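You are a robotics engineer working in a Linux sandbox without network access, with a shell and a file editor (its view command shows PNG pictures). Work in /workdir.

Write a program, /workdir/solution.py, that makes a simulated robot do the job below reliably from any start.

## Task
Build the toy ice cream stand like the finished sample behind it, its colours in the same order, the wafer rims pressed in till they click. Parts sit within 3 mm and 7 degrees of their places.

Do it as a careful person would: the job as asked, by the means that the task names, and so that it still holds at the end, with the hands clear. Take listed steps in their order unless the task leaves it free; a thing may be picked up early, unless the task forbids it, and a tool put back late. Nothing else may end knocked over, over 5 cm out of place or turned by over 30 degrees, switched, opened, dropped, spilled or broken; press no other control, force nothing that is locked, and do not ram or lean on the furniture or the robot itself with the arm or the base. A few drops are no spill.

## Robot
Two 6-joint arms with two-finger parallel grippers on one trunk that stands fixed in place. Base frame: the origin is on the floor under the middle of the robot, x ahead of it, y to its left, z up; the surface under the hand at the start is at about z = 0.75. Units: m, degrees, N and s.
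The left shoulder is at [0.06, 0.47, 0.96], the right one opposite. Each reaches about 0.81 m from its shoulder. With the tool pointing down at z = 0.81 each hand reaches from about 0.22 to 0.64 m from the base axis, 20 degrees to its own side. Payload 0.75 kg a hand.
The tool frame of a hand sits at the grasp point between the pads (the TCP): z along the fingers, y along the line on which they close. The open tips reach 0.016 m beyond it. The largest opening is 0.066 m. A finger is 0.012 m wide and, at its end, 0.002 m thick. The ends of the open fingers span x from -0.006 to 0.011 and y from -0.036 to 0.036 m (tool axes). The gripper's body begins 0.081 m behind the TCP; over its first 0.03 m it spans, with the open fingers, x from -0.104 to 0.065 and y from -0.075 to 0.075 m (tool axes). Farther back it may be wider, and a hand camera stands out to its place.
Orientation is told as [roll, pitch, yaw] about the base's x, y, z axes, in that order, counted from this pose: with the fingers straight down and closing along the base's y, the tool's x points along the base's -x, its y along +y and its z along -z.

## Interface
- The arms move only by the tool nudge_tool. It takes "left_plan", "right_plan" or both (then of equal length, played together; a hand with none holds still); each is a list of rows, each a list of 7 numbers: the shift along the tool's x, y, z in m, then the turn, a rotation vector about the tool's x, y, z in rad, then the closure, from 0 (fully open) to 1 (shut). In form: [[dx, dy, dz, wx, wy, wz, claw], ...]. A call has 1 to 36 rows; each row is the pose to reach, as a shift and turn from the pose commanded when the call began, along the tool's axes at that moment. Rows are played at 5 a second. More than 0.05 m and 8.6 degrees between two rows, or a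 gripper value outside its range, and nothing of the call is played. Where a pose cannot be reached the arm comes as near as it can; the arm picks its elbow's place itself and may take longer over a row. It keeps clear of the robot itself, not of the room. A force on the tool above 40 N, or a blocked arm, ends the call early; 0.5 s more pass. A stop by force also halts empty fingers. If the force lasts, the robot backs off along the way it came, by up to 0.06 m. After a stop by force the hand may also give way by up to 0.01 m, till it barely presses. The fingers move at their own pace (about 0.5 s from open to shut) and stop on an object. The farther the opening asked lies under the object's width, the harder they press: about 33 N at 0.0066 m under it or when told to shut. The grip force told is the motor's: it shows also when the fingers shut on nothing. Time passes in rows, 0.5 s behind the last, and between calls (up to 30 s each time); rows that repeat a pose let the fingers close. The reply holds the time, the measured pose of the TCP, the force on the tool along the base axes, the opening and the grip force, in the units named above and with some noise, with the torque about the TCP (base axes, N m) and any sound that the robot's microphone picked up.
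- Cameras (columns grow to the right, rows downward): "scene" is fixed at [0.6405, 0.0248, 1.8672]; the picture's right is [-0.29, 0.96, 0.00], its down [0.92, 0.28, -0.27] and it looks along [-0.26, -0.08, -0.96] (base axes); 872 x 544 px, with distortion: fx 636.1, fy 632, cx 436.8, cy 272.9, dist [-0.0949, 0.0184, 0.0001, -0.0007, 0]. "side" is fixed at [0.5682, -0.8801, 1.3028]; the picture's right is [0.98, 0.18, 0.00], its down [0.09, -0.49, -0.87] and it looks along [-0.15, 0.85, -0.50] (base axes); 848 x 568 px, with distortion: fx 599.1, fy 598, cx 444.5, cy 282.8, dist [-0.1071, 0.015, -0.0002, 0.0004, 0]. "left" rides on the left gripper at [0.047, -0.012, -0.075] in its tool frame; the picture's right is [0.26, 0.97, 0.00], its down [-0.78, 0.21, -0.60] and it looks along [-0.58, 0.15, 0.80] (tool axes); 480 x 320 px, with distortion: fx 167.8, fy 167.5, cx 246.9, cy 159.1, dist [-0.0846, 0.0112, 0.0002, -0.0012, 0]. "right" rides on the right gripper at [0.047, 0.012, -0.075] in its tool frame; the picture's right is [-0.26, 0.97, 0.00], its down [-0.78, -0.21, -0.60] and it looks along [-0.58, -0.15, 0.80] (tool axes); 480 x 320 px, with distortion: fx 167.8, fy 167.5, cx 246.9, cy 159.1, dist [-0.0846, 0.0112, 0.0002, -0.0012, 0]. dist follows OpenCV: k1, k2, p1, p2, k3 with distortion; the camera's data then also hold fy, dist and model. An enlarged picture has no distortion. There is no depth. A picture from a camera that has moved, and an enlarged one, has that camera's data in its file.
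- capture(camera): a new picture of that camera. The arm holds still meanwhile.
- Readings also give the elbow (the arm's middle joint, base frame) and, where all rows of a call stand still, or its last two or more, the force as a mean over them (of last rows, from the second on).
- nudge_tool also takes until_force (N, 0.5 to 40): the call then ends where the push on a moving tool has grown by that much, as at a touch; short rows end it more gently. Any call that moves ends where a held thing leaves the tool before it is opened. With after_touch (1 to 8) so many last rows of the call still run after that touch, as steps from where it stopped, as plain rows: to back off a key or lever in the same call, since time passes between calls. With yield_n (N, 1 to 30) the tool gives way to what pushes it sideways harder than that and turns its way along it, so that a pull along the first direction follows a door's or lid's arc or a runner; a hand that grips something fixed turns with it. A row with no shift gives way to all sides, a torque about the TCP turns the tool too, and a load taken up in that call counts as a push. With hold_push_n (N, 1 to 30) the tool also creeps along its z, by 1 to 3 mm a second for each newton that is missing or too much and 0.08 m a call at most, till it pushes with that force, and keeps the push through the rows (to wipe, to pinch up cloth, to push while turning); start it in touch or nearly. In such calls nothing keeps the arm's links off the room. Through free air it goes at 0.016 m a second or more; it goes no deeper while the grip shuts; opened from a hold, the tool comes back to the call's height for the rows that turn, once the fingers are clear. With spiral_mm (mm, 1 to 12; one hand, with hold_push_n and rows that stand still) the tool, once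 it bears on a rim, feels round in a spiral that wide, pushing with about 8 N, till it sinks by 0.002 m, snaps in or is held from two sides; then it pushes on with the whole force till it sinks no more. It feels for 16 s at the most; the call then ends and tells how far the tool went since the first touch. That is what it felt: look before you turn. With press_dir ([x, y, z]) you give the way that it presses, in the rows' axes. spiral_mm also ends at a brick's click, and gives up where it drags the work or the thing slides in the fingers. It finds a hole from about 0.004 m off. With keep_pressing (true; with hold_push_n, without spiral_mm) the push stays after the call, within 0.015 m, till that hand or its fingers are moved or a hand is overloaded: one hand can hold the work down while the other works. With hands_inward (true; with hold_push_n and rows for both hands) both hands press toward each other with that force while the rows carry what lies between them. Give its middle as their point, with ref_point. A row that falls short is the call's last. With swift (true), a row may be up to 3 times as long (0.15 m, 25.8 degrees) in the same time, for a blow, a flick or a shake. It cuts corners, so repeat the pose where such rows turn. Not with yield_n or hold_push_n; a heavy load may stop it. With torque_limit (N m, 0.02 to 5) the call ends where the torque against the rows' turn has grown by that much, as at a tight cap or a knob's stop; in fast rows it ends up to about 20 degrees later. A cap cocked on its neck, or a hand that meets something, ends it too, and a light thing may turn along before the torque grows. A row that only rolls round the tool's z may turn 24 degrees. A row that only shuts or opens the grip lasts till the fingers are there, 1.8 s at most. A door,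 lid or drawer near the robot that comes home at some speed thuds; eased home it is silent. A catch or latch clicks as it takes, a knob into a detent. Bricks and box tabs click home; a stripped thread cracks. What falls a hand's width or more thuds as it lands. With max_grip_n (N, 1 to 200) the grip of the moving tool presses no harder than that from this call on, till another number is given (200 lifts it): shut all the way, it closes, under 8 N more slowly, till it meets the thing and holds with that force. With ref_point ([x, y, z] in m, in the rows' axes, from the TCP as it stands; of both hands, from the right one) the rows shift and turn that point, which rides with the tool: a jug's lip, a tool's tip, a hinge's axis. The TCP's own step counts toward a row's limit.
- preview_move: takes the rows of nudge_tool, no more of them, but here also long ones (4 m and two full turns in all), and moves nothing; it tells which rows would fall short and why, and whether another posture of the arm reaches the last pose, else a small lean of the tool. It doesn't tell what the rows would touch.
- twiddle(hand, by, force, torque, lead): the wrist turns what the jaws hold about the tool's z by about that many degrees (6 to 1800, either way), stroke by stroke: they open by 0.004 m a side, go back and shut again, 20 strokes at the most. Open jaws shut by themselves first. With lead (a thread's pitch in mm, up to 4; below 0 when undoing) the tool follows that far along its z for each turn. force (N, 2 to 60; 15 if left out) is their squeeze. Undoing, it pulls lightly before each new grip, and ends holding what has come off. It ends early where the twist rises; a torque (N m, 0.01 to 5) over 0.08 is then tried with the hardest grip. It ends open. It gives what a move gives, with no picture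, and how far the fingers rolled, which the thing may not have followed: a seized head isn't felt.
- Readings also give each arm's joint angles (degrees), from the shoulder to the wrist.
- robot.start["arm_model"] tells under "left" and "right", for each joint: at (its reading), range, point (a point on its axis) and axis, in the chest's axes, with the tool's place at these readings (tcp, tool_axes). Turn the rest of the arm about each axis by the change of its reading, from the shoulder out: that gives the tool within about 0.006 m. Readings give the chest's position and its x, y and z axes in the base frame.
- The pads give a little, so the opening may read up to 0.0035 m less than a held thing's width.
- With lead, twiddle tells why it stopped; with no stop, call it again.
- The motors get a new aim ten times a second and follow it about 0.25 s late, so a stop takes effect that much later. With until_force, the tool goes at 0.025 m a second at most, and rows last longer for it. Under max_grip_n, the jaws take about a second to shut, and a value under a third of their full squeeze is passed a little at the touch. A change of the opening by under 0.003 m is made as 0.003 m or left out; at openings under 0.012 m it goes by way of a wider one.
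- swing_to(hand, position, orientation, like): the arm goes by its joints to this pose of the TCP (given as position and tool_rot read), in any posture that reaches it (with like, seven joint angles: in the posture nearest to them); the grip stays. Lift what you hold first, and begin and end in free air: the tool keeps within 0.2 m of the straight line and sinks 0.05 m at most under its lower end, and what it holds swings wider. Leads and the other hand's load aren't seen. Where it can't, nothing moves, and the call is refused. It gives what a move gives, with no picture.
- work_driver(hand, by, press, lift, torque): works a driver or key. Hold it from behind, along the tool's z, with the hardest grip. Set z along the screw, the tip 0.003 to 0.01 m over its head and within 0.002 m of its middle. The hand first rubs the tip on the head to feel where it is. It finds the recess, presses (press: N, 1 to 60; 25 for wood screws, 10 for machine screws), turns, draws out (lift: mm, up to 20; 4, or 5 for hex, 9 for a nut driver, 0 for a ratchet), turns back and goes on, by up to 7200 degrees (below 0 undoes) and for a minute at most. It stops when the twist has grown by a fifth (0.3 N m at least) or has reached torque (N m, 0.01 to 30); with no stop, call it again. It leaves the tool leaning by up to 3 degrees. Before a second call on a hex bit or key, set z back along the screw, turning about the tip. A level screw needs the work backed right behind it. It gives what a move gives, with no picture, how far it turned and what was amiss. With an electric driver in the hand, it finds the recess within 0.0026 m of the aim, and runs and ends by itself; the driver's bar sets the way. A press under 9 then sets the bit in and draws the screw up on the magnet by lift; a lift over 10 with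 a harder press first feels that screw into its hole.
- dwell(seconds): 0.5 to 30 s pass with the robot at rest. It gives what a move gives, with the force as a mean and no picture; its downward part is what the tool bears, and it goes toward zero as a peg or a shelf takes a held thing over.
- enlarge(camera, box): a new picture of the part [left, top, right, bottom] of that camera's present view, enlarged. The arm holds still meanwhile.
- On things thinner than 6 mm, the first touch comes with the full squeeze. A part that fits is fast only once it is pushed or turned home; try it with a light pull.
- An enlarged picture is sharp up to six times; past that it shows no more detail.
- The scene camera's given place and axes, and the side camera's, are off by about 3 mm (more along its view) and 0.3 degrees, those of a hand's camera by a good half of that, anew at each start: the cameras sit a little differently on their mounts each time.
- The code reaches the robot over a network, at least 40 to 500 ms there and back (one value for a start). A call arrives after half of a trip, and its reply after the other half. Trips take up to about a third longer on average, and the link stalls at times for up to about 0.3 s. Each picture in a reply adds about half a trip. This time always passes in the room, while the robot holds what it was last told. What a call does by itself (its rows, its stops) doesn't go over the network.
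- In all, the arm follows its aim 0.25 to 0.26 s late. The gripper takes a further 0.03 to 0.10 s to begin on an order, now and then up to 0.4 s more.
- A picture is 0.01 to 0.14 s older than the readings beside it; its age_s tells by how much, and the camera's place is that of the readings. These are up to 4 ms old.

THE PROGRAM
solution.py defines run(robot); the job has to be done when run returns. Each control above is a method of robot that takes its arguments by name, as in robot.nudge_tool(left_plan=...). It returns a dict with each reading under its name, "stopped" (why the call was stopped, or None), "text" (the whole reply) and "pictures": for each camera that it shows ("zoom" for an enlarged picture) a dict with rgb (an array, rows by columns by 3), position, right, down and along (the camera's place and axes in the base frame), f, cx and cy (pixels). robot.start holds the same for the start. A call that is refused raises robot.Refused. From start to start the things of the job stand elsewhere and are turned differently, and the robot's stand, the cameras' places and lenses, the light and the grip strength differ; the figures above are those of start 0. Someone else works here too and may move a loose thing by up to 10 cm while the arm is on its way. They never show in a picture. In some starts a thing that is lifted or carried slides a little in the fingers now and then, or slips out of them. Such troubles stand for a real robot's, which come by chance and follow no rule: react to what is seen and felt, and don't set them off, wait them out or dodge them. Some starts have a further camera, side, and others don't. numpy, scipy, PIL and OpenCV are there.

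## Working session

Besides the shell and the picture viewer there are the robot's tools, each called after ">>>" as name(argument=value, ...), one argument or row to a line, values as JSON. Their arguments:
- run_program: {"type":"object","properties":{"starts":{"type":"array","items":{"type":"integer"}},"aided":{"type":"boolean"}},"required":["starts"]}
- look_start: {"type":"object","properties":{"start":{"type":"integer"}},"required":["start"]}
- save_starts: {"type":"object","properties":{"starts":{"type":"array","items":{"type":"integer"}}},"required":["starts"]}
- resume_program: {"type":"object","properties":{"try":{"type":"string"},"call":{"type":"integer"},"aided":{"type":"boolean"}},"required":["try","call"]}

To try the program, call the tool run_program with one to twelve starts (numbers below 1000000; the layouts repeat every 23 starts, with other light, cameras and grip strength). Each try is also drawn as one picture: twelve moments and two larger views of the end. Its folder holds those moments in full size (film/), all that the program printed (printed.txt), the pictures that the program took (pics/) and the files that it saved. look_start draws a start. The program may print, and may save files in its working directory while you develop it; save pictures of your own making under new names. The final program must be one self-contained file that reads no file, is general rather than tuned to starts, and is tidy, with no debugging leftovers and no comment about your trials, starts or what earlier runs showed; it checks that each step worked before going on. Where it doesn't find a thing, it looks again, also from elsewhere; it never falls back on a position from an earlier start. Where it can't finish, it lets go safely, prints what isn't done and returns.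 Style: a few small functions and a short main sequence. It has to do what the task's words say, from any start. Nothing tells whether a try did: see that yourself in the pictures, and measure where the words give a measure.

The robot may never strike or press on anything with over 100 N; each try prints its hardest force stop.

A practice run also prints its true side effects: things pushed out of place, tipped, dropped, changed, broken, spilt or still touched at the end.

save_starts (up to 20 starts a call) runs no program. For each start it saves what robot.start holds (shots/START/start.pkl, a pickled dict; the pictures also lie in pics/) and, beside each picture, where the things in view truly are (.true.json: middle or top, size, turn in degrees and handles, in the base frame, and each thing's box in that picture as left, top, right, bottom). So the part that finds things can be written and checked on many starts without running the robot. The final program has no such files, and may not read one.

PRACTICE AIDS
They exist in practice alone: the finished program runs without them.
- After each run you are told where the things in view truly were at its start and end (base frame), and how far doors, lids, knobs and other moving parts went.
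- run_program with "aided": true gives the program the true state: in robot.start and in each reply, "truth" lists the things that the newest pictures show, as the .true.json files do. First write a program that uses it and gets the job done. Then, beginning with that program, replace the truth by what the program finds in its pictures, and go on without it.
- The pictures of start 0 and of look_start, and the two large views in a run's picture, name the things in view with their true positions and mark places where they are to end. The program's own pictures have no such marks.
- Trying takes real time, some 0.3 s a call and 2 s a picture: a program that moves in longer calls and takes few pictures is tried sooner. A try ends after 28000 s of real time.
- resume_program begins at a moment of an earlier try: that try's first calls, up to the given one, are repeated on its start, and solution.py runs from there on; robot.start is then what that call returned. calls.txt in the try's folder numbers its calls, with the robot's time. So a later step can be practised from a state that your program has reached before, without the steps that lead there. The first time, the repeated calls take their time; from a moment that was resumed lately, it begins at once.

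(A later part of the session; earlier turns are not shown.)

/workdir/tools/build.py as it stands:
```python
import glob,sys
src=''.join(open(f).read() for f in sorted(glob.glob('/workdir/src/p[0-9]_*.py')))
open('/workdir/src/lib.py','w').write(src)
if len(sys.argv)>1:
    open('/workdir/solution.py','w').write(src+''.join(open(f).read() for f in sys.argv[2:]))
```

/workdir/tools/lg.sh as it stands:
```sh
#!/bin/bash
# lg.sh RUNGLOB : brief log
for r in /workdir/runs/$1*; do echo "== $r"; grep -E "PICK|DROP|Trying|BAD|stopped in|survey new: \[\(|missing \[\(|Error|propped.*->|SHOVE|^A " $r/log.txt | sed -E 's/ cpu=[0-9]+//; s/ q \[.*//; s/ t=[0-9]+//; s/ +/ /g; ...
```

>>> run_program(
  starts=[205,206,207,208,209],
  aided=false,
)

```text
start 205: the program ran to its end; ended at 1174 s after 698 calls; force stops 0; side effects: none; picture: runs/065_start205/film.png
truly, at the start (base frame, m): stand base middle [0.484, -0.061, 0.758], turned -89.0 degrees; cone deck middle [0.371, -0.027, 0.755], turned -90.0 degrees; stand pillar middle [0.249, -0.11, 0.79], turned -13.0 degrees; stand pillar middle [0.341, -0.314, 0.79], turned -53.0 degrees; wafer cone middle [0.556, 0.414, 0.762], turned 168.0 degrees; ice cream scoop middle [0.435, -0.464, 0.776], turned -41.0 degrees; wafer cone middle [0.257, -0.025, 0.762], turned 58.0 degrees; ice cream scoop middle [0.39, -0.226, 0.776], turned -93.0 degrees; wafer cone middle [0.398, -0.043, 0.772], turned 110.0 degrees; ice cream scoop middle [0.617, -0.088, 0.776], turned 92.0 degrees; wafer rim middle [0.436, 0.362, 0.758], turned -176.0 degrees; wafer rim middle [0.379, 0.205, 0.758], turned -90.0 degrees; wafer rim middle [0.296, 0.052, 0.758], turned -50.0 degrees; peg board middle [0.537, -0.35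, 0.759], turned -90.0 degrees; wooden cone stand middle [0.537, 0.25, 0.783], turned -90.0 degrees
truly, at the end (base frame, m): stand base middle [0.484, -0.06, 0.758], turned -88.0 degrees; cone deck middle [0.484, -0.06, 0.823], turned -89.0 degrees; stand pillar middle [0.481, 0.048, 0.794], turned 32.0 degrees; stand pillar middle [0.487, -0.168, 0.794], turned -88.0 degrees; wafer cone middle [0.483, 0.008, 0.811], turned -29.0 degrees; ice cream scoop middle [0.482, 0.008, 0.867], turned 58.0 degrees; wafer cone middle [0.485, -0.06, 0.811], turned 151.0 degrees; ice cream scoop middle [0.485, -0.06, 0.867], turned -143.0 degrees; wafer cone middle [0.486, -0.128, 0.811], turned 31.0 degrees; ice cream scoop middle [0.486, -0.128, 0.867], turned 9.0 degrees; wafer rim middle [0.484, -0.06, 0.846], turned -149.0 degrees; wafer rim middle [0.483, 0.008, 0.846], turned 152.0 degrees; wafer rim middle [0.486, -0.128, 0.846], turned 153.0 degrees; crocodile tail middle [0.324, -0.7, 0.77], turned -94.0 degrees; crocodile back middle [0.427, -0.69, 0.768], turned -88.0 degrees; end cap middle [0.458, 0.685, 0.76], turned -90.0 degrees
The stand is built.

start 206: the program ran to its end; ended at 1126 s after 628 calls; force stops 0; side effects: none; picture: runs/065_start206/film.png
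truly, at the start (base frame, m): stand base middle [0.442, 0.029, 0.758], turned -92.0 degrees; cone deck middle [0.312, 0.042, 0.755], turned 101.0 degrees; stand pillar middle [0.396, -0.204, 0.79], turned 72.0 degrees; stand pillar middle [0.529, -0.036, 0.79], turned -16.0 degrees; wafer cone middle [0.32, 0.436, 0.762], turned 52.0 degrees; ice cream scoop middle [0.288, -0.141, 0.776], turned 8.0 degrees; wafer cone middle [0.452, 0.186, 0.762], turned -118.0 degrees; ice cream scoop middle [0.576, 0.13, 0.776], turned -113.0 degrees; wafer cone middle [0.43, 0.498, 0.762], turned -132.0 degrees; ice cream scoop middle [0.292, -0.29, 0.776], turned 88.0 degrees; wafer rim middle [0.445, 0.444, 0.758], turned -100.0 degrees; wafer rim middle [0.336, 0.325, 0.758], turned -113.0 degrees; wafer rim middle [0.416, 0.307, 0.758], turned -81.0 degrees; peg board middle [0.537, -0.25, 0.759], turned -90.0 degrees; wooden cone stand middle [0.537, 0.35, 0.783], turned -90.0 degrees; approved sample middle [0.752, 0.05, 0.846], turned -90.0 degrees
truly, at the end (base frame, m): stand base middle [0.442, 0.029, 0.758], turned -92.0 degrees; cone deck middle [0.443, 0.029, 0.823], turned -92.0 degrees; stand pillar middle [0.439, -0.079, 0.794], turned 28.0 degrees; stand pillar middle [0.446, 0.137, 0.794], turned -32.0 degrees; wafer cone middle [0.443, 0.029, 0.811], turned -152.0 degrees; ice cream scoop middle [0.446, 0.097, 0.867], turned 133.0 degrees; wafer cone middle [0.441, -0.039, 0.811], turned 88.0 degrees; ice cream scoop middle [0.443, 0.03, 0.867], turned -119.0 degrees; wafer cone middle [0.445, 0.097, 0.811], turned -92.0 degrees; ice cream scoop middle [0.441, -0.038, 0.867], turned -59.0 degrees; wafer rim middle [0.445, 0.097, 0.846], turned -92.0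 degrees; wafer rim middle [0.441, -0.039, 0.846], turned 25.0 degrees; wafer rim middle [0.443, 0.029, 0.846], turned -152.0 degrees; crocodile tail middle [0.324, -0.6, 0.77], turned -94.0 degrees; crocodile back middle [0.427, -0.59, 0.768], turned -88.0 degrees; wheel axle middle [0.307, -0.79, 0.772], turned -86.0 degrees
Trying again: the rim does not sit in its place
The stand is built.

start 207: the program ran to its end; ended at 932 s after 571 calls; force stops 0; side effects: none; picture: runs/065_start207/film.png
truly, at the start (base frame, m): stand base middle [0.456, 0.017, 0.758], turned -91.0 degrees; cone deck middle [0.304, 0.002, 0.755], turned -100.0 degrees; stand pillar middle [0.29, -0.254, 0.79], turned -143.0 degrees; stand pillar middle [0.566, -0.04, 0.79], turned 23.0 degrees; wafer cone middle [0.455, 0.173, 0.762], turned -136.0 degrees; ice cream scoop middle [0.624, -0.232, 0.776], turned 83.0 degrees; wafer cone middle [0.317, 0.335, 0.762], turned -141.0 degrees; ice cream scoop middle [0.385, -0.234, 0.776], turned 8.0 degrees; wafer cone middle [0.417, 0.389, 0.762], turned -21.0 degrees; ice cream scoop middle [0.598, -0.411, 0.776], turned -85.0 degrees; wafer rim middle [0.376, 0.404, 0.758], turned -98.0 degrees; wafer rim middle [0.381, 0.318, 0.758], turned -85.0 degrees; wafer rim middle [0.348, 0.232, 0.758], turned -69.0 degrees; peg board middle [0.487, -0.3, 0.759], turned -90.0 degrees; wooden cone stand middle [0.491, 0.316, 0.783], turned -91.0 degrees; approved sample middle [0.702, 0.0, 0.846], turned -90.0 degrees
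truly, at the end (base frame, m): stand base middle [0.456, 0.016, 0.758], turned -91.0 degrees; cone deck middle [0.457, 0.016, 0.823], turned -91.0 degrees; stand pillar middle [0.454, -0.092, 0.794], turned 149.0 degrees; stand pillar middle [0.459, 0.124, 0.794], turned 89.0 degrees; wafer cone middle [0.457, 0.016, 0.811], turned 29.0 degrees; ice cream scoop middle [0.459, 0.085, 0.867], turned 36.0 degrees; wafer cone middle [0.459, 0.084, 0.811], turned -151.0 degrees; ice cream scoop middle [0.458, 0.017, 0.867], turned 103.0 degrees; wafer cone middle [0.456, -0.052, 0.811], turned 29.0 degrees; ice cream scoop middle [0.456, -0.052, 0.867], turned 37.0 degrees; wafer rim middle [0.459, 0.084, 0.846], turned 29.0 degrees; wafer rim middle [0.457, 0.016, 0.846], turned -150.0 degrees; wafer rim middle [0.456, -0.052, 0.846], turned -151.0 degrees; crocodile tail middle [0.274, -0.65, 0.77], turned -94.0 degrees; crocodile back middle [0.377, -0.64, 0.768], turned -88.0 degrees; end cap middle [0.408, 0.735, 0.76], turned -90.0 degrees
The stand is built.

start 208: the program ran to its end; ended at 1151 s after 608 calls; force stops 0; side effects: none; picture: runs/065_start208/film.png
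truly, at the start (base frame, m): stand base middle [0.507, 0.05, 0.758], turned -90.0 degrees; cone deck middle [0.371, 0.115, 0.755], turned -72.0 degrees; stand pillar middle [0.457, -0.188, 0.79], turned 106.0 degrees; stand pillar middle [0.613, -0.308, 0.79], turned 63.0 degrees; wafer cone middle [0.335, 0.372, 0.767], turned -31.0 degrees; ice cream scoop middle [0.314, -0.137, 0.776], turned 117.0 degrees; wafer cone middle [0.348, 0.166, 0.772], turned -65.0 degrees; ice cream scoop middle [0.635, -0.064, 0.776], turned 22.0 degrees; wafer cone middle [0.552, 0.302, 0.779], turned 84.0 degrees; ice cream scoop middle [0.617, 0.107, 0.776], turned -142.0 degrees; wafer rim middle [0.397, 0.395, 0.758], turned -125.0 degrees; wafer rim middle [0.35, 0.317, 0.758], turned -115.0 degrees; wafer rim middle [0.521, 0.318, 0.759], turned -84.0 degrees; peg board middle [0.537, -0.25, 0.759], turned -90.0 degrees
truly, at the end (base frame, m): stand base middle [0.506, 0.049, 0.758], turned -90.0 degrees; cone deck middle [0.507, 0.049, 0.823], turned 90.0 degrees; stand pillar middle [0.506, -0.059, 0.794], turned -30.0 degrees; stand pillar middle [0.507, 0.157, 0.794], turned -31.0 degrees; wafer cone middle [0.508, 0.117, 0.811], turned -90.0 degrees; ice cream scoop middle [0.508, 0.116, 0.867], turned 159.0 degrees; wafer cone middle [0.507, -0.019, 0.811], turned 90.0 degrees; ice cream scoop middle [0.508, 0.048, 0.867], turned -14.0 degrees; wafer cone middle [0.507, 0.049, 0.811], turned -30.0 degrees; ice cream scoop middle [0.506, -0.019, 0.866], turned -75.0 degrees; wafer rim middle [0.507, 0.049, 0.846], turned 150.0 degrees; wafer rim middle [0.508, 0.117, 0.846], turned 149.0 degrees; wafer rim middle [0.507, -0.019, 0.846], turned -150.0 degrees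; crocodile tail middle [0.324, -0.6, 0.77], turned -94.0 degrees; crocodile back middle [0.427, -0.59, 0.768], turned -88.0 degrees; wheel axle middle [0.307, -0.79, 0.772], turned -86.0 degrees
The stand is built.

start 209: the program ran to its end; ended at 987 s after 620 calls; force stops 0; side effects: none; picture: runs/065_start209/film.png
truly, at the start (base frame, m): stand base middle [0.527, -0.072, 0.758], turned -81.0 degrees; cone deck middle [0.322, -0.122, 0.755], turned -66.0 degrees; stand pillar middle [0.709, -0.233, 0.79], turned 97.0 degrees; stand pillar middle [0.438, -0.272, 0.79], turned 161.0 degrees; wafer cone middle [0.335, 0.218, 0.762], turned 5.0 degrees; ice cream scoop middle [0.617, -0.316, 0.776], turned -10.0 degrees; wafer cone middle [0.385, -0.038, 0.762], turned -175.0 degrees; ice cream scoop middle [0.292, -0.385, 0.776], turned 99.0 degrees; wafer cone middle [0.522, 0.179, 0.762], turned 31.0 degrees; ice cream scoop middle [0.64, -0.445, 0.776], turned -110.0 degrees; wafer rim middle [0.394, 0.343, 0.758], turned -90.0 degrees; wafer rim middle [0.504, 0.285, 0.758], turned -104.0 degrees; wafer rim middle [0.486, 0.155, 0.758], turned -71.0 degrees; peg board middle [0.537, -0.35, 0.759], turned -90.0 degrees; crocodile back middle [0.427, -0.69, 0.768], turned -88.0 degrees; crocodile tail middle [0.324, -0.7, 0.77], turned -94.0 degrees
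truly, at the end (base frame, m): stand base middle [0.527, -0.073, 0.758], turned -82.0 degrees; cone deck middle [0.527, -0.072, 0.823], turned -82.0 degrees; stand pillar middle [0.511, 0.035, 0.794], turned 98.0 degrees; stand pillar middle [0.543, -0.179, 0.794], turned 158.0 degrees; wafer cone middle [0.517, -0.004, 0.811], turned -142.0 degrees; ice cream scoop middle [0.518, -0.004, 0.867], turned 37.0 degrees; wafer cone middle [0.527, -0.072, 0.811], turned 38.0 degrees; ice cream scoop middle [0.528, -0.071, 0.867], turned -29.0 degrees; wafer cone middle [0.537, -0.139, 0.811], turned 38.0 degrees; ice cream scoop middle [0.537, -0.14, 0.867], turned -34.0 degrees; wafer rim middle [0.517, -0.004, 0.846], turned 157.0 degrees; wafer rim middle [0.527, -0.072, 0.846], turned -142.0 degrees; wafer rim middle [0.537, -0.139, 0.846], turned -81.0 degrees; crocodile tail middle [0.324, -0.7, 0.77], turned -94.0 degrees; crocodile back middle [0.427, -0.69, 0.768], turned -88.0 degrees; end cap middle [0.458, 0.685, 0.76], turned -90.0 degrees
Trying again: the pillar does not sit in its place
The stand is built.
```

```bash
cd /workdir; python tools/build.py x dev/hooks.py
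```

```text
(no output)
```

>>> run_program(
  starts=[210,211,212,213,214],
  aided=true,
)

```text
start 210: the program ran to its end; ended at 1294 s after 747 calls; force stops 0; side effects: none; picture: runs/066_start210/film.png
truly, at the start (base frame, m): stand base middle [0.541, 0.011, 0.758], turned -88.0 degrees; cone deck middle [0.385, 0.068, 0.755], turned -90.0 degrees; stand pillar middle [0.281, -0.047, 0.79], turned -171.0 degrees; stand pillar middle [0.448, -0.114, 0.79], turned -5.0 degrees; wafer cone middle [0.352, 0.369, 0.762], turned -105.0 degrees; ice cream scoop middle [0.649, -0.156, 0.776], turned 76.0 degrees; wafer cone middle [0.624, 0.252, 0.762], turned 173.0 degrees; ice cream scoop middle [0.431, -0.319, 0.776], turned -15.0 degrees; wafer cone middle [0.456, 0.145, 0.762], turned 11.0 degrees; ice cream scoop middle [0.345, -0.167, 0.776], turned -80.0 degrees; wafer rim middle [0.29, 0.41, 0.758], turned -125.0 degrees; wafer rim middle [0.433, 0.352, 0.758], turned -80.0 degrees; wafer rim middle [0.405, 0.243, 0.758], turned -67.0 degrees; wooden cone stand middle [0.537, 0.35, 0.783], turned -90.0 degrees; peg board middle [0.537, -0.25, 0.759], turned -90.0 degrees; approved sample middle [0.752, 0.05, 0.846], turned -90.0 degrees
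truly, at the end (base frame, m): stand base middle [0.539, 0.01, 0.758], turned -87.0 degrees; cone deck middle [0.54, 0.01, 0.823], turned -87.0 degrees; stand pillar middle [0.534, 0.118, 0.794], turned 92.0 degrees; stand pillar middle [0.544, -0.097, 0.794], turned -88.0 degrees; wafer cone middle [0.537, 0.078, 0.811], turned -27.0 degrees; ice cream scoop middle [0.537, 0.078, 0.867], turned 36.0 degrees; wafer cone middle [0.543, -0.057, 0.811], turned 33.0 degrees; ice cream scoop middle [0.54, 0.011, 0.867], turned 46.0 degrees; wafer cone middle [0.54, 0.01, 0.811], turned -147.0 degrees; ice cream scoop middle [0.543, -0.057, 0.866], turned -4.0 degrees; wafer rim middle [0.537, 0.078, 0.846], turned -27.0 degrees; wafer rim middle [0.54, 0.01, 0.846], turned -147.0 degrees; wafer rim middle [0.543, -0.057, 0.846], turned -28.0 degrees; crocodile tail middle [0.324, -0.6, 0.77], turned -94.0 degrees; crocodile back middle [0.427, -0.59, 0.768], turned -88.0 degrees; wheel axle middle [0.307, -0.79, 0.772], turned -86.0 degrees
Trying again: the rim does not go in
The stand is built.
END calls 747 clock 1292.3 cpu 138 MB 547

start 211: the program ran to its end; ended at 1780 s after 967 calls; force stops 0; side effects: none; picture: runs/066_start211/film.png
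truly, at the start (base frame, m): stand base middle [0.547, 0.036, 0.758], turned -84.0 degrees; cone deck middle [0.398, 0.088, 0.755], turned -80.0 degrees; stand pillar middle [0.712, -0.131, 0.79], turned 88.0 degrees; stand pillar middle [0.425, -0.268, 0.79], turned -69.0 degrees; wafer cone middle [0.248, 0.331, 0.762], turned 57.0 degrees; ice cream scoop middle [0.346, -0.088, 0.776], turned -90.0 degrees; wafer cone middle [0.635, 0.358, 0.762], turned -169.0 degrees; ice cream scoop middle [0.422, -0.362, 0.776], turned 92.0 degrees; wafer cone middle [0.485, 0.05, 0.763], turned 154.0 degrees; ice cream scoop middle [0.36, -0.166, 0.776], turned -44.0 degrees; wafer rim middle [0.402, 0.376, 0.758], turned -114.0 degrees; wafer rim middle [0.311, 0.352, 0.758], turned -56.0 degrees; wafer rim middle [0.405, 0.267, 0.758], turned -70.0 degrees; wooden cone stand middle [0.537, 0.35, 0.783], turned -90.0 degrees; peg board middle [0.537, -0.25, 0.759], turned -90.0 degrees; approved sample middle [0.752, 0.05, 0.846], turned -90.0 degrees
truly, at the end (base frame, m): stand base middle [0.544, 0.035, 0.758], turned -83.0 degrees; cone deck middle [0.544, 0.035, 0.823], turned -83.0 degrees; stand pillar middle [0.558, -0.072, 0.794], turned 157.0 degrees; stand pillar middle [0.53, 0.142, 0.794], turned 97.0 degrees; wafer cone middle [0.553, -0.032, 0.811], turned 37.0 degrees; ice cream scoop middle [0.535, 0.102, 0.867], turned -73.0 degrees; wafer cone middle [0.544, 0.035, 0.811], turned -83.0 degrees; ice cream scoop middle [0.545, 0.035, 0.867], turned -73.0 degrees; wafer cone middle [0.536, 0.103, 0.811], turned 97.0 degrees; ice cream scoop middle [0.554, -0.032, 0.867], turned -147.0 degrees; wafer rim middle [0.536, 0.103, 0.846], turned 158.0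 degrees; wafer rim middle [0.544, 0.035, 0.846], turned 96.0 degrees; wafer rim middle [0.553, -0.032, 0.846], turned -143.0 degrees; crocodile tail middle [0.324, -0.6, 0.77], turned -94.0 degrees; crocodile back middle [0.427, -0.59, 0.768], turned -88.0 degrees; wheel axle middle [0.307, -0.79, 0.772], turned -86.0 degrees
Trying again: the right arm was stopped: stopped in row 10 (right hand): the held thing left the tool; the commanded pose is now the measured one
Trying again: the scoop is not where it was
The stand is built.
END calls 967 clock 1778.2 cpu 156 MB 552

start 212: the program ran to its end; ended at 1506 s after 797 calls; force stops 0; side effects: none; picture: runs/066_start212/film.png
truly, at the start (base frame, m): stand base middle [0.528, 0.044, 0.758], turned -90.0 degrees; cone deck middle [0.354, 0.036, 0.755], turned 65.0 degrees; stand pillar middle [0.659, -0.02, 0.79], turned -114.0 degrees; stand pillar middle [0.451, -0.388, 0.79], turned -87.0 degrees; wafer cone middle [0.375, 0.276, 0.762], turned 152.0 degrees; ice cream scoop middle [0.377, -0.247, 0.774], turned -61.0 degrees; wafer cone middle [0.541, 0.199, 0.79], turned 20.0 degrees; ice cream scoop middle [0.325, -0.326, 0.776], turned -161.0 degrees; wafer cone middle [0.423, 0.128, 0.772], turned -81.0 degrees; ice cream scoop middle [0.635, -0.297, 0.776], turned 154.0 degrees; wafer rim middle [0.283, 0.355, 0.758], turned 146.0 degrees; wafer rim middle [0.395, 0.37, 0.758], turned -79.0 degrees; wafer rim middle [0.44, 0.246, 0.758], turned -83.0 degrees; wooden cone stand middle [0.537, 0.351, 0.783], turned -90.0 degrees; peg board middle [0.528, -0.255, 0.759], turned -94.0 degrees
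truly, at the end (base frame, m): stand base middle [0.524, 0.039, 0.758], turned -91.0 degrees; cone deck middle [0.524, 0.038, 0.823], turned 89.0 degrees; stand pillar middle [0.525, 0.147, 0.794], turned -31.0 degrees; stand pillar middle [0.523, -0.069, 0.794], turned 90.0 degrees; wafer cone middle [0.524, 0.038, 0.811], turned 89.0 degrees; ice cream scoop middle [0.525, 0.105, 0.867], turned -110.0 degrees; wafer cone middle [0.525, 0.106, 0.811], turned -91.0 degrees; ice cream scoop middle [0.524, 0.038, 0.867], turned 150.0 degrees; wafer cone middle [0.524, -0.03, 0.811], turned -31.0 degrees; ice cream scoop middle [0.524, -0.03, 0.867], turned 161.0 degrees; wafer rim middle [0.525, 0.106, 0.846], turned -88.0 degrees; wafer rim middle [0.524, -0.03, 0.846], turned -150.0 degrees; wafer rim middle [0.524, 0.038, 0.846], turned -150.0 degrees; crocodile tail middle [0.324, -0.6, 0.77], turned -94.0 degrees; crocodile back middle [0.427, -0.59, 0.768], turned -88.0 degrees; wheel axle middle [0.307, -0.79, 0.772], turned -86.0 degrees
Trying again: the pillar does not go in
The stand is built.
END calls 797 clock 1504.2 cpu 150 MB 559

start 213: the program ran to its end; ended at 1499 s after 799 calls; force stops 0; side effects: none; picture: runs/066_start213/film.png
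truly, at the start (base frame, m): stand base middle [0.507, 0.05, 0.758], turned -90.0 degrees; cone deck middle [0.304, 0.064, 0.755], turned -79.0 degrees; stand pillar middle [0.356, -0.11, 0.79], turned 100.0 degrees; stand pillar middle [0.289, -0.109, 0.79], turned 167.0 degrees; wafer cone middle [0.423, 0.188, 0.762], turned -65.0 degrees; ice cream scoop middle [0.448, -0.339, 0.776], turned 96.0 degrees; wafer cone middle [0.629, 0.134, 0.762], turned 75.0 degrees; ice cream scoop middle [0.671, -0.165, 0.776], turned 54.0 degrees; wafer cone middle [0.432, 0.07, 0.762], turned -171.0 degrees; ice cream scoop middle [0.425, -0.153, 0.776], turned 109.0 degrees; wafer rim middle [0.329, 0.389, 0.758], turned -104.0 degrees; wafer rim middle [0.332, 0.286, 0.758], turned -88.0 degrees; wafer rim middle [0.427, 0.265, 0.758], turned -70.0 degrees; wooden cone stand middle [0.537, 0.35, 0.783], turned -90.0 degrees; peg board middle [0.537, -0.25, 0.759], turned -90.0 degrees; approved sample middle [0.752, 0.05, 0.846], turned -90.0 degrees
truly, at the end (base frame, m): stand base middle [0.506, 0.049, 0.758], turned -91.0 degrees; cone deck middle [0.507, 0.048, 0.823], turned 89.0 degrees; stand pillar middle [0.505, -0.06, 0.794], turned 149.0 degrees; stand pillar middle [0.508, 0.157, 0.794], turned 149.0 degrees; wafer cone middle [0.508, 0.116, 0.811], turned -91.0 degrees; ice cream scoop middle [0.508, 0.117, 0.867], turned 170.0 degrees; wafer cone middle [0.507, 0.048, 0.811], turned -151.0 degrees; ice cream scoop middle [0.508, 0.048, 0.867], turned 32.0 degrees; wafer cone middle [0.506, -0.02, 0.811], turned -31.0 degrees; ice cream scoop middle [0.507, -0.02, 0.867], turned 51.0 degrees; wafer rim middle [0.507, 0.048, 0.846], turned 89.0 degrees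; wafer rim middle [0.506, -0.02, 0.846], turned -31.0 degrees; wafer rim middle [0.508, 0.116, 0.846], turned -150.0 degrees; crocodile tail middle [0.324, -0.6, 0.77], turned -94.0 degrees; crocodile back middle [0.427, -0.59, 0.768], turned -88.0 degrees; wheel axle middle [0.307, -0.79, 0.772], turned -86.0 degrees
Trying again: the cone cannot be put in its place the way it is held
The stand is built.
END calls 799 clock 1496.7 cpu 131 MB 549

start 214: the program ran to its end; ended at 1377 s after 718 calls; force stops 0; side effects: none; picture: runs/066_start214/film.png
truly, at the start (base frame, m): stand base middle [0.457, 0.1, 0.758], turned -90.0 degrees; cone deck middle [0.303, 0.129, 0.755], turned -87.0 degrees; stand pillar middle [0.559, 0.224, 0.79], turned 106.0 degrees; stand pillar middle [0.55, -0.045, 0.79], turned 178.0 degrees; wafer cone middle [0.428, 0.174, 0.778], turned 11.0 degrees; ice cream scoop middle [0.355, -0.234, 0.776], turned 108.0 degrees; wafer cone middle [0.199, 0.181, 0.785], turned -46.0 degrees; ice cream scoop middle [0.335, -0.34, 0.776], turned -66.0 degrees; wafer cone middle [0.594, 0.045, 0.762], turned -145.0 degrees; ice cream scoop middle [0.38, -0.085, 0.776], turned -138.0 degrees; wafer rim middle [0.387, 0.496, 0.758], turned -57.0 degrees; wafer rim middle [0.335, 0.4, 0.758], turned -89.0 degrees; wafer rim middle [0.389, 0.29, 0.758], turned -90.0 degrees; crocodile back middle [0.377, -0.54, 0.768], turned -88.0 degrees; crocodile head middle [0.473, -0.55, 0.768], turned -85.0 degrees; crocodile tail middle [0.274, -0.55, 0.77], turned -94.0 degrees
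truly, at the end (base frame, m): stand base middle [0.456, 0.097, 0.758], turned -91.0 degrees; cone deck middle [0.457, 0.097, 0.823], turned -91.0 degrees; stand pillar middle [0.458, 0.205, 0.794], turned -31.0 degrees; stand pillar middle [0.456, -0.011, 0.794], turned 149.0 degrees; wafer cone middle [0.457, 0.029, 0.811], turned 149.0 degrees; ice cream scoop middle [0.458, 0.164, 0.866], turned -124.0 degrees; wafer cone middle [0.458, 0.165, 0.811], turned -31.0 degrees; ice cream scoop middle [0.458, 0.097, 0.867], turned 53.0 degrees; wafer cone middle [0.457, 0.097, 0.811], turned 149.0 degrees; ice cream scoop middle [0.457, 0.029, 0.867], turned -103.0 degrees; wafer rim middle [0.457, 0.097, 0.846], turned 30.0 degrees; wafer rim middle [0.457, 0.029, 0.846], turned 31.0 degrees; wafer rim middle [0.458, 0.165, 0.846], turned 29.0 degrees; crocodile tail middle [0.274, -0.55, 0.77], turned -94.0 degrees; wheel axle middle [0.257, -0.74, 0.772], turned -86.0 degrees; crocodile back middle [0.377, -0.54, 0.768], turned -88.0 degrees
Trying again: the rim has been moved
The stand is built.
END calls 718 clock 1374.8 cpu 175 MB 553
```

```bash
cd /workdir; echo == 210; grep -B62 "Trying again: the rim" runs/066_start210/log.txt | grep -E "PICK|PUT|in_hand|refit|sits_at|lower|Trying" | cut -c1-170 | tail -24; echo == 212; grep -B95 "Trying again: the pillar" runs/066_start212/log.txt | grep -E "PICK|PUT|in_hand|sits_at|lower|Trying" | cut -c1-170 | tail -24; echo == 213; grep -B12 "Trying again" runs/066_start213/log.txt | cut -c1-170
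```

```text
== 210
   #358 in_hand gap 49.9/50.9 [ 0.  -0.1  0. ][0.2 1.1 0.2] share 1.00  ERR[ 0.4 -0.9  0.1] 0.7 -0.2
   #358 refit deck [ 0.4  0.4 -0. ][ 0.   0.  -0.3] share 1.00   ERR[ 0.1 -0.6 -0.3] 0.0 -0.7
   sits_at False [ 0.4 -1.2  7.9][-0.9 -1.4  0.5]
   #364 in_hand gap 49.9/50.9 [ 0.   0.1 -0.1][ 0.   0.5 -0.1] share 0.88  ERR[-0.5 -1.8  1. ] -0.5 -0.7
   #366 in_hand gap 49.9/50.9 [-0.1  0.   0.1][-0.2 -1.5 -0.1] share 0.94  ERR[ 0.1 -0.2  0.9] 0.7 -0.7
   #366 refit deck [-0.2 -0.5 -0. ][0.  0.  0.2] share 0.96   ERR[-0.1 -1.1 -0.4] 0.0 -0.5
   #368 lower q [-53.3  60.9  32.3  23.3  51.4 148.3] tool 40
   #375 in_hand gap 49.9/50.9 [ 0.  -0.1  0. ][0.2 1.1 0.1] share 1.00  ERR[-0.  -0.9  0.7] 0.7 -0.2
   sits_at False [ 1.  -2.7  6.5][-0.9 -1.5  0.3]
   #380 in_hand gap 49.9/50.9 [ 0.   0.  -0.1][ 0.   0.1 -0. ] share 0.90  ERR[-0.1 -0.7  0.1] -0.8 -0.6
   #382 in_hand gap 49.9/50.9 [-0.1  0.1  0.1][-0.3 -1.1 -0.2] share 0.98  ERR[ 0.  -1.   0.1] 0.8 -0.5
   #382 refit deck [-0.4 -0.2 -0.1][0.  0.  0.1] share 0.97   ERR[-0.5 -0.3 -0.4] 0.0 -0.4
   #384 lower q [-53.6  62.1  30.   23.   52.5 148.8] tool 40
   #391 in_hand gap 49.9/50.9 [-0.  -0.1  0. ][0.3 0.9 0.2] share 1.00  ERR[ 0.4 -1.1  0.4] 0.5 -0.3
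   #391 refit deck [ 1.2 -0.4 -0. ][ 0.   0.  -0.4] share 1.00   ERR[ 0.7 -0.7 -0.4] -1.0 -0.8
   sits_at False [-0.1 -1.3  6.3][-0.7 -1.4  0.5]
   #397 in_hand gap 49.9/50.9 [ 0.   0.1 -0.1][-0.1  0.4 -0.1] share 0.88  ERR[-0.1 -0.7  0.4] -0.6 -0.8
   #399 in_hand gap 49.9/50.9 [-0.2  0.1  0.2][-0.2 -1.1 -0.2] share 0.94  ERR[ 0.  -0.3  0.5] 0.0 0.1
   #399 refit deck [-1.   0.2 -0. ][0.  0.  0.4] share 0.98   ERR[-0.3 -0.5 -0.5] 0.0 -0.4
   #400 lower q [-53.3  61.   31.1  23.3  52.2 148.7] tool 40
   #407 in_hand gap 49.9/50.9 [ 0.1 -0.2 -0.2][0.3 0.5 0.3] share 1.00  ERR[ 0.  -1.   0.7] 0.7 -0.7
   #407 refit deck [ 0.6 -0.1 -0. ][ 0.   0.  -0.3] share 1.00   ERR[ 0.3 -0.6 -0.5] 0.0 -0.7
   sits_at False [-1.  -2.4  6.5][-0.4 -0.5  0. ]
Trying again: the rim does not go in
== 212
   sits_at False [-17.4  38.4 -18.5][  79.1   36.8 -109.3]
   sits_at False [-20.6  40.8 -19.1][  79.1   36.9 -109.4]
#70 t=125 cpu=57 PICK pillar red [662.9 -25.5 790. ] tilt 0 right usual [  0  48  30   0   5 -50] w 27.5 tool 50 q [36.9 66.5 40.5 -0.2 21.5  3. ]
   #91 in_hand gap 26.0/27.5 [-3.1  0.5  0.2][-0.2 -1.  -0.4] share 0.85  ERR[1.6 0.8 0.5] 0.4 -9.7
#91 PUT base [532.3 -69.8 753.8]
   #96 in_hand gap 26.0/27.5 [-0.1 -0.2  0.3][0.2 1.1 0.2] share 0.68  ERR[ 2.6 -0.2  0.9] -0.2 -10.3 !!
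   #96 lower q [ 52.5  44.2  77.5 -61.7  41.4  97.3] tool 50
   #103 in_hand gap 25.8/27.5 [0.1 0.2 1.6][ 0.5 -1.5 -1. ] share 0.75  ERR[ 4.2 -0.  -0.1] -1.2 -10.3 !!
   sits_at False [5.5 2.9 9.8][-4.8  0.   0.2]
   #107 in_hand gap 25.8/27.5 [-0.2 -0.1 -1.8][0.2 3.9 0.1] share 0.60  ERR[1.8 0.4 0.3] -1.0 -11.4
   #107 lower q [ 52.3  43.6  78.3 -60.9  40.   96.6] tool 49
   #114 in_hand gap 25.8/27.5 [-1.7 -0.1  1.8][-0.5 -2.9  0.2] share 0.78  ERR[ 4.2 -0.1  1. ] 2.3 -11.1 !!
   sits_at False [ 1.2 -3.1 12.1][ 4.6 -5.7 -0.2]
   #119 in_hand gap 25.8/27.5 [ 1.6  0.1 -1.8][ 0.3  2.8 -0.1] share 0.67  ERR[ 2.2 -0.2  0.2] -0.2 -11.4
   #119 lower q [ 52.8  43.9  78.5 -62.8  41.3  99.1] tool 50
   #124 in_hand gap 25.8/27.5 [-0.2  0.3  1.2][ 0.4 -3.3 -0.8] share 0.71  ERR[ 3.7 -0.2 -0.5] -1.1 -11.5 !!
   sits_at False [ 5.7  2.7 10.6][-4.6 -1.5  0.1]
   #128 in_hand gap 25.6/27.5 [ 1.4 -0.2 -1.9][0.2 1.7 0.1] share 0.56  ERR[ 0.4 -0.1  0.5] -5.1 -12.6 !!
   #128 lower q [ 52.5  43.3  78.9 -61.9  39.9  98.4] tool 49
   #134 in_hand gap 25.6/27.5 [-1.5 -0.2  2.4][-1.  -2.4  0.7] share 0.77  ERR[3.7 0.1 0.1] 1.9 -12.7 !!
   sits_at False [ 2.4 -1.8 11.4][ 5.  -4.8  0.6]
Trying again: the pillar does not go in
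== 213
      above cone True 0.93
   #436 survey new: [] missing []
      TRUE base [0.506, 0.049, 0.758] -91.0 de(0,-1,73;0,0) pi(108,1,44;0,0) pi(-107,-1,44;0,0) co(-68,-1,61;0,0) co(68,-1,61;0,0)
#436 t=858 cpu=85 PICK cone brown [412.3 448.4 760. ] tilt 71 left usual [  0  69  30   0  10 -40] w 54.0 tool 31 q [-27.   31.8 110.8  40.2  57.   42.4]
   #440 refit cone [-0.1  1.  -0.7][ 0.1  1.3 -0.2] share 0.96 FAR  ERR[ 1.4  0.1 -2.5] -0.8 - !!
      propped cone 2 edges 0.43 ERR[ 1.4  0.1 -2.5] -0.8 - !! -> 0.69 ERR[ 0.3 -0.3  0.4] -0.4 - cpu 0.4
   #442 refit cone [-0.  -0.3  0.6][ 0.2  0.1 -0. ] share 0.97 FAR  ERR[ 1.3 -0.3 -2. ] -0.6 -
      propped cone 3 edges 0.59 ERR[ 1.3 -0.3 -2. ] -0.6 - cpu 0.6
   #445 shut (7,) 53.2
   #446 shut (15,) 52.4
   #448 in_hand gap 52.5/54.0 [-1.1  0.8 -1.5][  0.1 -43.9  -1.6] share 1.00 FAR ERR[ 0.8 -0.3 -2.4] -1.2 -
#448 PUT base [501.5  47.3 775.6]
Trying again: the cone cannot be put in its place the way it is held
```

```bash
cd /workdir && tools/lg.sh 066_start211 130 | sed -n 2,40p
```

```text
 #105 survey new: [('deck', [399.0, 88.0, 755.0], 0)] missing []
#105 PICK cone brown [484.9 50.5 762.8] tilt 70 left usual [ 0 69 30 0 10 -80] tool 16
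 #171 survey new: [('deck', [399.0, 88.0, 755.0], 0)] missing []
#171 PICK pillar red [ 425.7 -267.8 790. ] tilt 0 right usual [ 0 48 0 0 9 0] tool 0
 #241 survey new: [('deck', [399.0, 88.0, 755.0], 0)] missing []
#241 PICK pillar red [ 711.8 -130.4 790. ] tilt 0 right usual [ 0 48 0 0 9 -50] tool 50
 #316 survey new: [('deck', [399.0, 88.0, 755.0], 0)] missing []
#316 PICK pillar red [332.3 1.4 791.6] tilt 0 left usual [ 0 48 0 0 9 -10] tool 10
 #406 survey new: [('deck', [399.0, 88.0, 755.0], 0)] missing []
#406 PICK deck teal [398.7 88.4 755. ] tilt 0 left usual [ 0 5 0 0 -1 -30] tool 30
 #424 refit base [0. 0. 0.][0. 0. 0.] share 0.00 BAD ERR[ 0.1 0.3 -0.2] 0.0 -0.1
#456 PICK cone brown [248.9 331.3 762.2] tilt 76 left IMPROV [ 0. 59.8 -17.4 3.5 9.3 89. ] tool 18
#486 PICK cone brown [635.2 358.9 760. ] tilt 72 left usual [ 0 69 30 0 10 70] tool 2
#523 PICK cone brown [409.2 100.4 761.2] tilt 72 right usual [ 0 69 30 0 10 -40] tool 32
 #537 {} stopped in row 10 (right hand): the held thing left the tool; the commanded pose is now the measured one stopped in row 1
Trying again: the right arm was stopped: stopped in row 10 (right hand): the held thing left the tool; the commanded pose is now t
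 #592 survey new: [('cone', [405.0, 90.0, 762.0], 72)] missing []
#592 PICK cone brown [404.9 90.4 761.9] tilt 72 right usual [ 0 69 30 0 10 50] tool 22
#629 PICK cone brown [368.7 449.4 761.3] tilt 72 left usual [ 0 69 30 0 10 -40] tool 32
#659 PICK rim tan [405.2 266.8 758.5] tilt 0 left usual [ 0. 12.7 0. 0. 8. 40. ] tool 40
#720 PICK rim tan [311.1 351.6 758.5] tilt 0 left usual [ 0. 12.7 0. 0. 8. 30. ] tool 30
 propped rim 2 edges 0.71 ERR[0. 1. 0.8] 0.0 -0.3 -> 0.82 ERR[0.5 0. 1.5] 1.1 -0.2 cpu 0.4
#770 PICK rim tan [401.6 375.9 758.5] tilt 0 left usual [ 0. 12.7 0. 0. 8. 10. ] tool 10
#821 PICK scoop green [ 423. -361.5 775.8] tilt 0 right usual [ 0 26 0 0 7 -40] tool 40
 #826 refit scoop [0. 0. 0.][-0. 0. -0.] share 0.00 BAD ERR[-31.1 -68.3 2. ] -118.0 - !!
Trying again: the scoop is not where it was
 #870 survey new: [('scoop', [454.0, -293.0, 774.0], 117)] missing []
#870 PICK scoop green [ 454. -293.4 774.1] tilt 117 right usual [ 0 26 0 0 7 60] tool 57
#899 PICK scoop purple [ 361.3 -165.5 775.7] tilt 0 right usual [ 0 26 0 0 7 -30] tool 30
#932 PICK scoop pink [346.7 -87.8 775.8] tilt 0 left usual [ 0 26 0 0 7 -20] tool 20
      TRUE base [0.544, 0.035, 0.758] -83.0 de(0,0,73;0,0) pi(108,1,44;0,0) pi(-108,-1,44;0,0) co(68,1,61;0,0) sc(-68,-1,117;10,0) co(0,0,61;0,0) sc(0,1,117;10,0) co(-68,0,61;0,0) sc(68,2,117;-4,0) ri(-68,0,96;1,0) ri(0,0,96;-1,0) ri(68,1,96;0,0)
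```

```bash
cd /workdir && for f in runs/0[3-6]*/printed.txt; do grep -HE "not where it was|has been moved" $f; done | sed -E 's/runs\///; s/\/printed.txt:Trying again//' | uniq -c; ls -d runs/0[3-6]* | wc -l
```

```text
      1 030_start20: the pillar is not where it was
      1 031_start2: the rim is not where it was
      1 031_start7: the cone is not where it was
      1 031_start7: the scoop is not where it was
      1 034_start10: the scoop is not where it was
      1 035_start12: the scoop is not where it was
      1 035_start14: the pillar is not where it was
      1 036_start18: the rim is not where it was
      7 036_start19: the cone is not where it was
      1 038_start58: the scoop is not where it was
      1 038_start59: the stand is not where it was
      1 038_start60: the scoop is not where it was
      1 039_start63: the scoop is not where it was
      2 039_start66: the pillar is not where it was
      1 053_start70: the base is not where it was
      6 054_start75: the deck is not where it was
      2 056_start79: the deck is not where it was
      1 056_start85: the scoop is not where it was
      1 057_start91: the scoop is not where it was
      1 058_start97: the rim is not where it was
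      1 058_start98: the scoop is not where it was
      1 058_start99: the rim is not where it was
      7 059_start103: the cone is not where it was
      1 061_start108: the deck is not where it was
      1 062_start113: the deck has been moved
      1 063_start114: the scoop is not where it was
      1 063_start115: the scoop is not where it was
      1 064_start204: the scoop is not where it was
      1 066_start211: the scoop is not where it was
      1 066_start214: the rim has been moved
121
```

>>> run_program(
  starts=[215,216,217,218,219],
  aided=true,
)

```text
start 215: the program ran to its end; ended at 1330 s after 775 calls; force stops 0; side effects: none; picture: runs/067_start215/film.png
truly, at the start (base frame, m): stand base middle [0.572, 0.17, 0.758], turned 86.0 degrees; cone deck middle [0.417, 0.135, 0.755], turned -80.0 degrees; stand pillar middle [0.261, 0.166, 0.79], turned 4.0 degrees; stand pillar middle [0.318, -0.127, 0.79], turned 15.0 degrees; wafer cone middle [0.609, 0.594, 0.762], turned 94.0 degrees; ice cream scoop middle [0.44, -0.067, 0.776], turned -162.0 degrees; wafer cone middle [0.402, 0.303, 0.762], turned 47.0 degrees; ice cream scoop middle [0.642, -0.106, 0.776], turned 4.0 degrees; wafer cone middle [0.333, 0.22, 0.762], turned -177.0 degrees; ice cream scoop middle [0.634, -0.262, 0.776], turned 38.0 degrees; wafer rim middle [0.314, 0.466, 0.758], turned -99.0 degrees; wafer rim middle [0.41, 0.48, 0.758], turned -68.0 degrees; wafer rim middle [0.341, 0.371, 0.758], turned -45.0 degrees; peg board middle [0.537, -0.15, 0.759], turned -90.0 degrees; wooden cone stand middle [0.537, 0.45, 0.783], turned -90.0 degrees
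truly, at the end (base frame, m): stand base middle [0.57, 0.172, 0.758], turned 86.0 degrees; cone deck middle [0.571, 0.171, 0.823], turned 86.0 degrees; stand pillar middle [0.579, 0.279, 0.794], turned -94.0 degrees; stand pillar middle [0.563, 0.064, 0.794], turned 26.0 degrees; wafer cone middle [0.566, 0.103, 0.811], turned 86.0 degrees; ice cream scoop middle [0.567, 0.103, 0.867], turned -139.0 degrees; wafer cone middle [0.576, 0.239, 0.811], turned 86.0 degrees; ice cream scoop middle [0.572, 0.171, 0.867], turned -20.0 degrees; wafer cone middle [0.571, 0.171, 0.811], turned 26.0 degrees; ice cream scoop middle [0.577, 0.238, 0.867], turned 14.0 degrees; wafer rim middle [0.571, 0.171, 0.846], turned 26.0 degrees; wafer rim middle [0.576, 0.239, 0.846], turned -154.0 degrees; wafer rim middle [0.566, 0.103, 0.846], turned 86.0 degrees; wheel axle middle [0.307, -0.69, 0.772], turned -86.0 degrees; crocodile tail middle [0.324, -0.5, 0.77], turned -94.0 degrees; wheel axle middle [0.307, -0.785, 0.772], turned -95.0 degrees
Trying again: the scoop is not where it was
The stand is built.
END calls 775 clock 1328.3 cpu 151 MB 540

start 216: the program ran to its end; ended at 1010 s after 545 calls; force stops 0; side effects: none; picture: runs/067_start216/film.png
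truly, at the start (base frame, m): stand base middle [0.517, -0.07, 0.758], turned -90.0 degrees; cone deck middle [0.364, -0.043, 0.755], turned 70.0 degrees; stand pillar middle [0.62, -0.206, 0.79], turned -125.0 degrees; stand pillar middle [0.465, -0.299, 0.79], turned 45.0 degrees; wafer cone middle [0.404, 0.251, 0.762], turned -150.0 degrees; ice cream scoop middle [0.694, -0.569, 0.774], turned 12.0 degrees; wafer cone middle [0.297, 0.199, 0.767], turned 10.0 degrees; ice cream scoop middle [0.602, -0.27, 0.773], turned 64.0 degrees; wafer cone middle [0.49, 0.093, 0.762], turned -106.0 degrees; ice cream scoop middle [0.369, -0.329, 0.776], turned -64.0 degrees; wafer rim middle [0.404, 0.36, 0.758], turned -176.0 degrees; wafer rim middle [0.332, 0.248, 0.758], turned -71.0 degrees; wafer rim middle [0.353, 0.164, 0.758], turned -55.0 degrees; peg board middle [0.593, -0.364, 0.759], turned -62.0 degrees; wooden cone stand middle [0.537, 0.25, 0.783], turned -90.0 degrees
truly, at the end (base frame, m): stand base middle [0.515, -0.072, 0.758], turned -90.0 degrees; cone deck middle [0.515, -0.072, 0.823], turned 90.0 degrees; stand pillar middle [0.515, 0.036, 0.794], turned -150.0 degrees; stand pillar middle [0.516, -0.18, 0.794], turned -30.0 degrees; wafer cone middle [0.515, -0.14, 0.811], turned -90.0 degrees; ice cream scoop middle [0.514, -0.004, 0.867], turned -25.0 degrees; wafer cone middle [0.515, -0.072, 0.811], turned -30.0 degrees; ice cream scoop middle [0.514, -0.072, 0.866], turned 129.0 degrees; wafer cone middle [0.515, -0.004, 0.811], turned 90.0 degrees; ice cream scoop middle [0.516, -0.14, 0.866], turned 7.0 degrees; wafer rim middle [0.515, -0.072, 0.846], turned -152.0 degrees; wafer rim middle [0.515, -0.004, 0.846], turned 26.0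 degrees; wafer rim middle [0.515, -0.14, 0.846], turned -31.0 degrees; crocodile tail middle [0.324, -0.7, 0.77], turned -94.0 degrees; crocodile back middle [0.427, -0.69, 0.768], turned -88.0 degrees; end cap middle [0.458, 0.685, 0.76], turned -90.0 degrees
The stand is built.
END calls 545 clock 1007.9 cpu 130 MB 545

start 217: the program ran to its end; ended at 1413 s after 674 calls; force stops 0; side effects: none; picture: runs/067_start217/film.png
truly, at the start (base frame, m): stand base middle [0.507, -0.05, 0.758], turned -90.0 degrees; cone deck middle [0.633, -0.152, 0.755], turned 92.0 degrees; stand pillar middle [0.368, -0.399, 0.79], turned -32.0 degrees; stand pillar middle [0.391, -0.014, 0.79], turned 123.0 degrees; wafer cone middle [0.637, 0.045, 0.762], turned 53.0 degrees; ice cream scoop middle [0.567, -0.551, 0.776], turned -153.0 degrees; wafer cone middle [0.429, 0.019, 0.762], turned -138.0 degrees; ice cream scoop middle [0.452, -0.334, 0.776], turned 78.0 degrees; wafer cone middle [0.357, 0.38, 0.762], turned 132.0 degrees; ice cream scoop middle [0.335, -0.112, 0.776], turned -112.0 degrees; wafer rim middle [0.433, 0.349, 0.758], turned -104.0 degrees; wafer rim middle [0.318, 0.167, 0.758], turned -174.0 degrees; wafer rim middle [0.406, 0.181, 0.758], turned -63.0 degrees; peg board middle [0.537, -0.35, 0.759], turned -90.0 degrees; wooden cone stand middle [0.537, 0.25, 0.783], turned -90.0 degrees
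truly, at the end (base frame, m): stand base middle [0.506, -0.05, 0.758], turned -90.0 degrees; cone deck middle [0.507, -0.05, 0.823], turned 90.0 degrees; stand pillar middle [0.507, -0.158, 0.794], turned -30.0 degrees; stand pillar middle [0.506, 0.058, 0.794], turned -150.0 degrees; wafer cone middle [0.507, -0.118, 0.811], turned -90.0 degrees; ice cream scoop middle [0.508, 0.019, 0.867], turned -2.0 degrees; wafer cone middle [0.507, -0.05, 0.811], turned -30.0 degrees; ice cream scoop middle [0.508, -0.049, 0.867], turned -71.0 degrees; wafer cone middle [0.507, 0.018, 0.811], turned 30.0 degrees; ice cream scoop middle [0.507, -0.118, 0.866], turned -38.0 degrees; wafer rim middle [0.507, -0.05, 0.846], turned -150.0 degrees; wafer rim middle [0.507, 0.018, 0.846], turned -30.0 degrees; wafer rim middle [0.507, -0.118, 0.846], turned -30.0 degrees; crocodile tail middle [0.324, -0.7, 0.77], turned -94.0 degrees; crocodile back middle [0.427, -0.69, 0.768], turned -88.0 degrees; end cap middle [0.458, 0.685, 0.76], turned -90.0 degrees
Trying again: the right hand is held up
Trying again: the rim is not where it was
The stand is built.
END calls 674 clock 1410.0 cpu 135 MB 552

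start 218: the program ran to its end; ended at 1445 s after 688 calls; force stops 0; side effects: none; picture: runs/067_start218/film.png
truly, at the start (base frame, m): stand base middle [0.558, -0.029, 0.758], turned -98.0 degrees; cone deck middle [0.428, -0.056, 0.755], turned -84.0 degrees; stand pillar middle [0.662, -0.128, 0.79], turned 158.0 degrees; stand pillar middle [0.291, -0.213, 0.79], turned 77.0 degrees; wafer cone middle [0.309, 0.231, 0.771], turned 51.0 degrees; ice cream scoop middle [0.653, -0.443, 0.776], turned -54.0 degrees; wafer cone middle [0.629, 0.216, 0.762], turned 135.0 degrees; ice cream scoop middle [0.436, -0.359, 0.776], turned -26.0 degrees; wafer cone middle [0.641, 0.03, 0.77], turned -89.0 degrees; ice cream scoop middle [0.509, -0.245, 0.776], turned 43.0 degrees; wafer rim middle [0.503, 0.404, 0.758], turned 35.0 degrees; wafer rim middle [0.362, 0.244, 0.758], turned -91.0 degrees; wafer rim middle [0.586, 0.231, 0.758], turned -86.0 degrees
truly, at the end (base frame, m): stand base middle [0.556, -0.028, 0.758], turned -97.0 degrees; cone deck middle [0.557, -0.028, 0.823], turned -97.0 degrees; stand pillar middle [0.569, 0.079, 0.794], turned -37.0 degrees; stand pillar middle [0.543, -0.135, 0.794], turned 23.0 degrees; wafer cone middle [0.565, 0.039, 0.811], turned -37.0 degrees; ice cream scoop middle [0.565, 0.04, 0.867], turned -86.0 degrees; wafer cone middle [0.557, -0.028, 0.811], turned 23.0 degrees; ice cream scoop middle [0.557, -0.028, 0.867], turned 78.0 degrees; wafer cone middle [0.694, 0.026, 0.762], turned -168.0 degrees; ice cream scoop middle [0.509, -0.245, 0.776], turned 43.0 degrees; wafer rim middle [0.565, 0.039, 0.846], turned -37.0 degrees; wafer rim middle [0.557, -0.028, 0.846], turned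 143.0 degrees; wafer rim middle [0.579, 0.229, 0.758], turned -72.0 degrees; crocodile tail middle [0.374, -0.65, 0.77], turned -94.0 degrees; crocodile back middle [0.477, -0.64, 0.768], turned -88.0 degrees; wheel axle middle [0.357, -0.84, 0.772], turned -86.0 degrees
Trying again: no part that is needed is found within reach
Trying again: no part that is needed is found within reach
Trying again: no part that is needed is found within reach
Trying again: no part that is needed is found within reach
Trying again: no part that is needed is found within reach
Trying again: no part that is needed is found within reach
Trying again: no part that is needed is found within reach
Not done: cone 3, rim 3, scoop 3, click of rim 3
END calls 688 clock 1433.3 cpu 327 MB 545

start 219: the program ran to its end; ended at 1486 s after 727 calls; force stops 0; side effects: none; picture: runs/067_start219/film.png
truly, at the start (base frame, m): stand base middle [0.527, 0.054, 0.758], turned -88.0 degrees; cone deck middle [0.382, 0.045, 0.755], turned 90.0 degrees; stand pillar middle [0.445, -0.112, 0.79], turned -61.0 degrees; stand pillar middle [0.294, 0.018, 0.79], turned -27.0 degrees; wafer cone middle [0.558, 0.209, 0.762], turned 87.0 degrees; ice cream scoop middle [0.316, -0.18, 0.776], turned -166.0 degrees; wafer cone middle [0.589, 0.499, 0.762], turned 109.0 degrees; ice cream scoop middle [0.636, 0.094, 0.776], turned 168.0 degrees; wafer cone middle [0.381, 0.016, 0.772], turned -176.0 degrees; ice cream scoop middle [0.418, -0.259, 0.776], turned 3.0 degrees; wafer rim middle [0.337, 0.431, 0.758], turned -75.0 degrees; wafer rim middle [0.342, 0.291, 0.758], turned -108.0 degrees; wafer rim middle [0.429, 0.272, 0.758], turned -88.0 degrees; peg board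 middle [0.537, -0.25, 0.759], turned -90.0 degrees; wooden cone stand middle [0.545, 0.355, 0.783], turned -88.0 degrees
truly, at the end (base frame, m): stand base middle [0.526, 0.053, 0.758], turned -88.0 degrees; cone deck middle [0.527, 0.052, 0.823], turned 92.0 degrees; stand pillar middle [0.531, -0.055, 0.794], turned -88.0 degrees; stand pillar middle [0.522, 0.161, 0.794], turned -28.0 degrees; wafer cone middle [0.524, 0.12, 0.811], turned 92.0 degrees; ice cream scoop middle [0.525, 0.121, 0.867], turned -42.0 degrees; wafer cone middle [0.53, -0.015, 0.811], turned 32.0 degrees; ice cream scoop middle [0.527, 0.052, 0.867], turned 120.0 degrees; wafer cone middle [0.527, 0.053, 0.811], turned 152.0 degrees; ice cream scoop middle [0.53, -0.016, 0.867], turned -44.0 degrees; wafer rim middle [0.53, -0.015, 0.846], turned 32.0 degrees; wafer rim middle [0.527, 0.052, 0.846], turned 34.0 degrees; wafer rim middle [0.524, 0.12, 0.846], turned 153.0 degrees; crocodile tail middle [0.324, -0.6, 0.77], turned -94.0 degrees; crocodile back middle [0.427, -0.59, 0.768], turned -88.0 degrees; wheel axle middle [0.307, -0.79, 0.772], turned -86.0 degrees
The stand is built.
END calls 727 clock 1483.5 cpu 144 MB 561
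```

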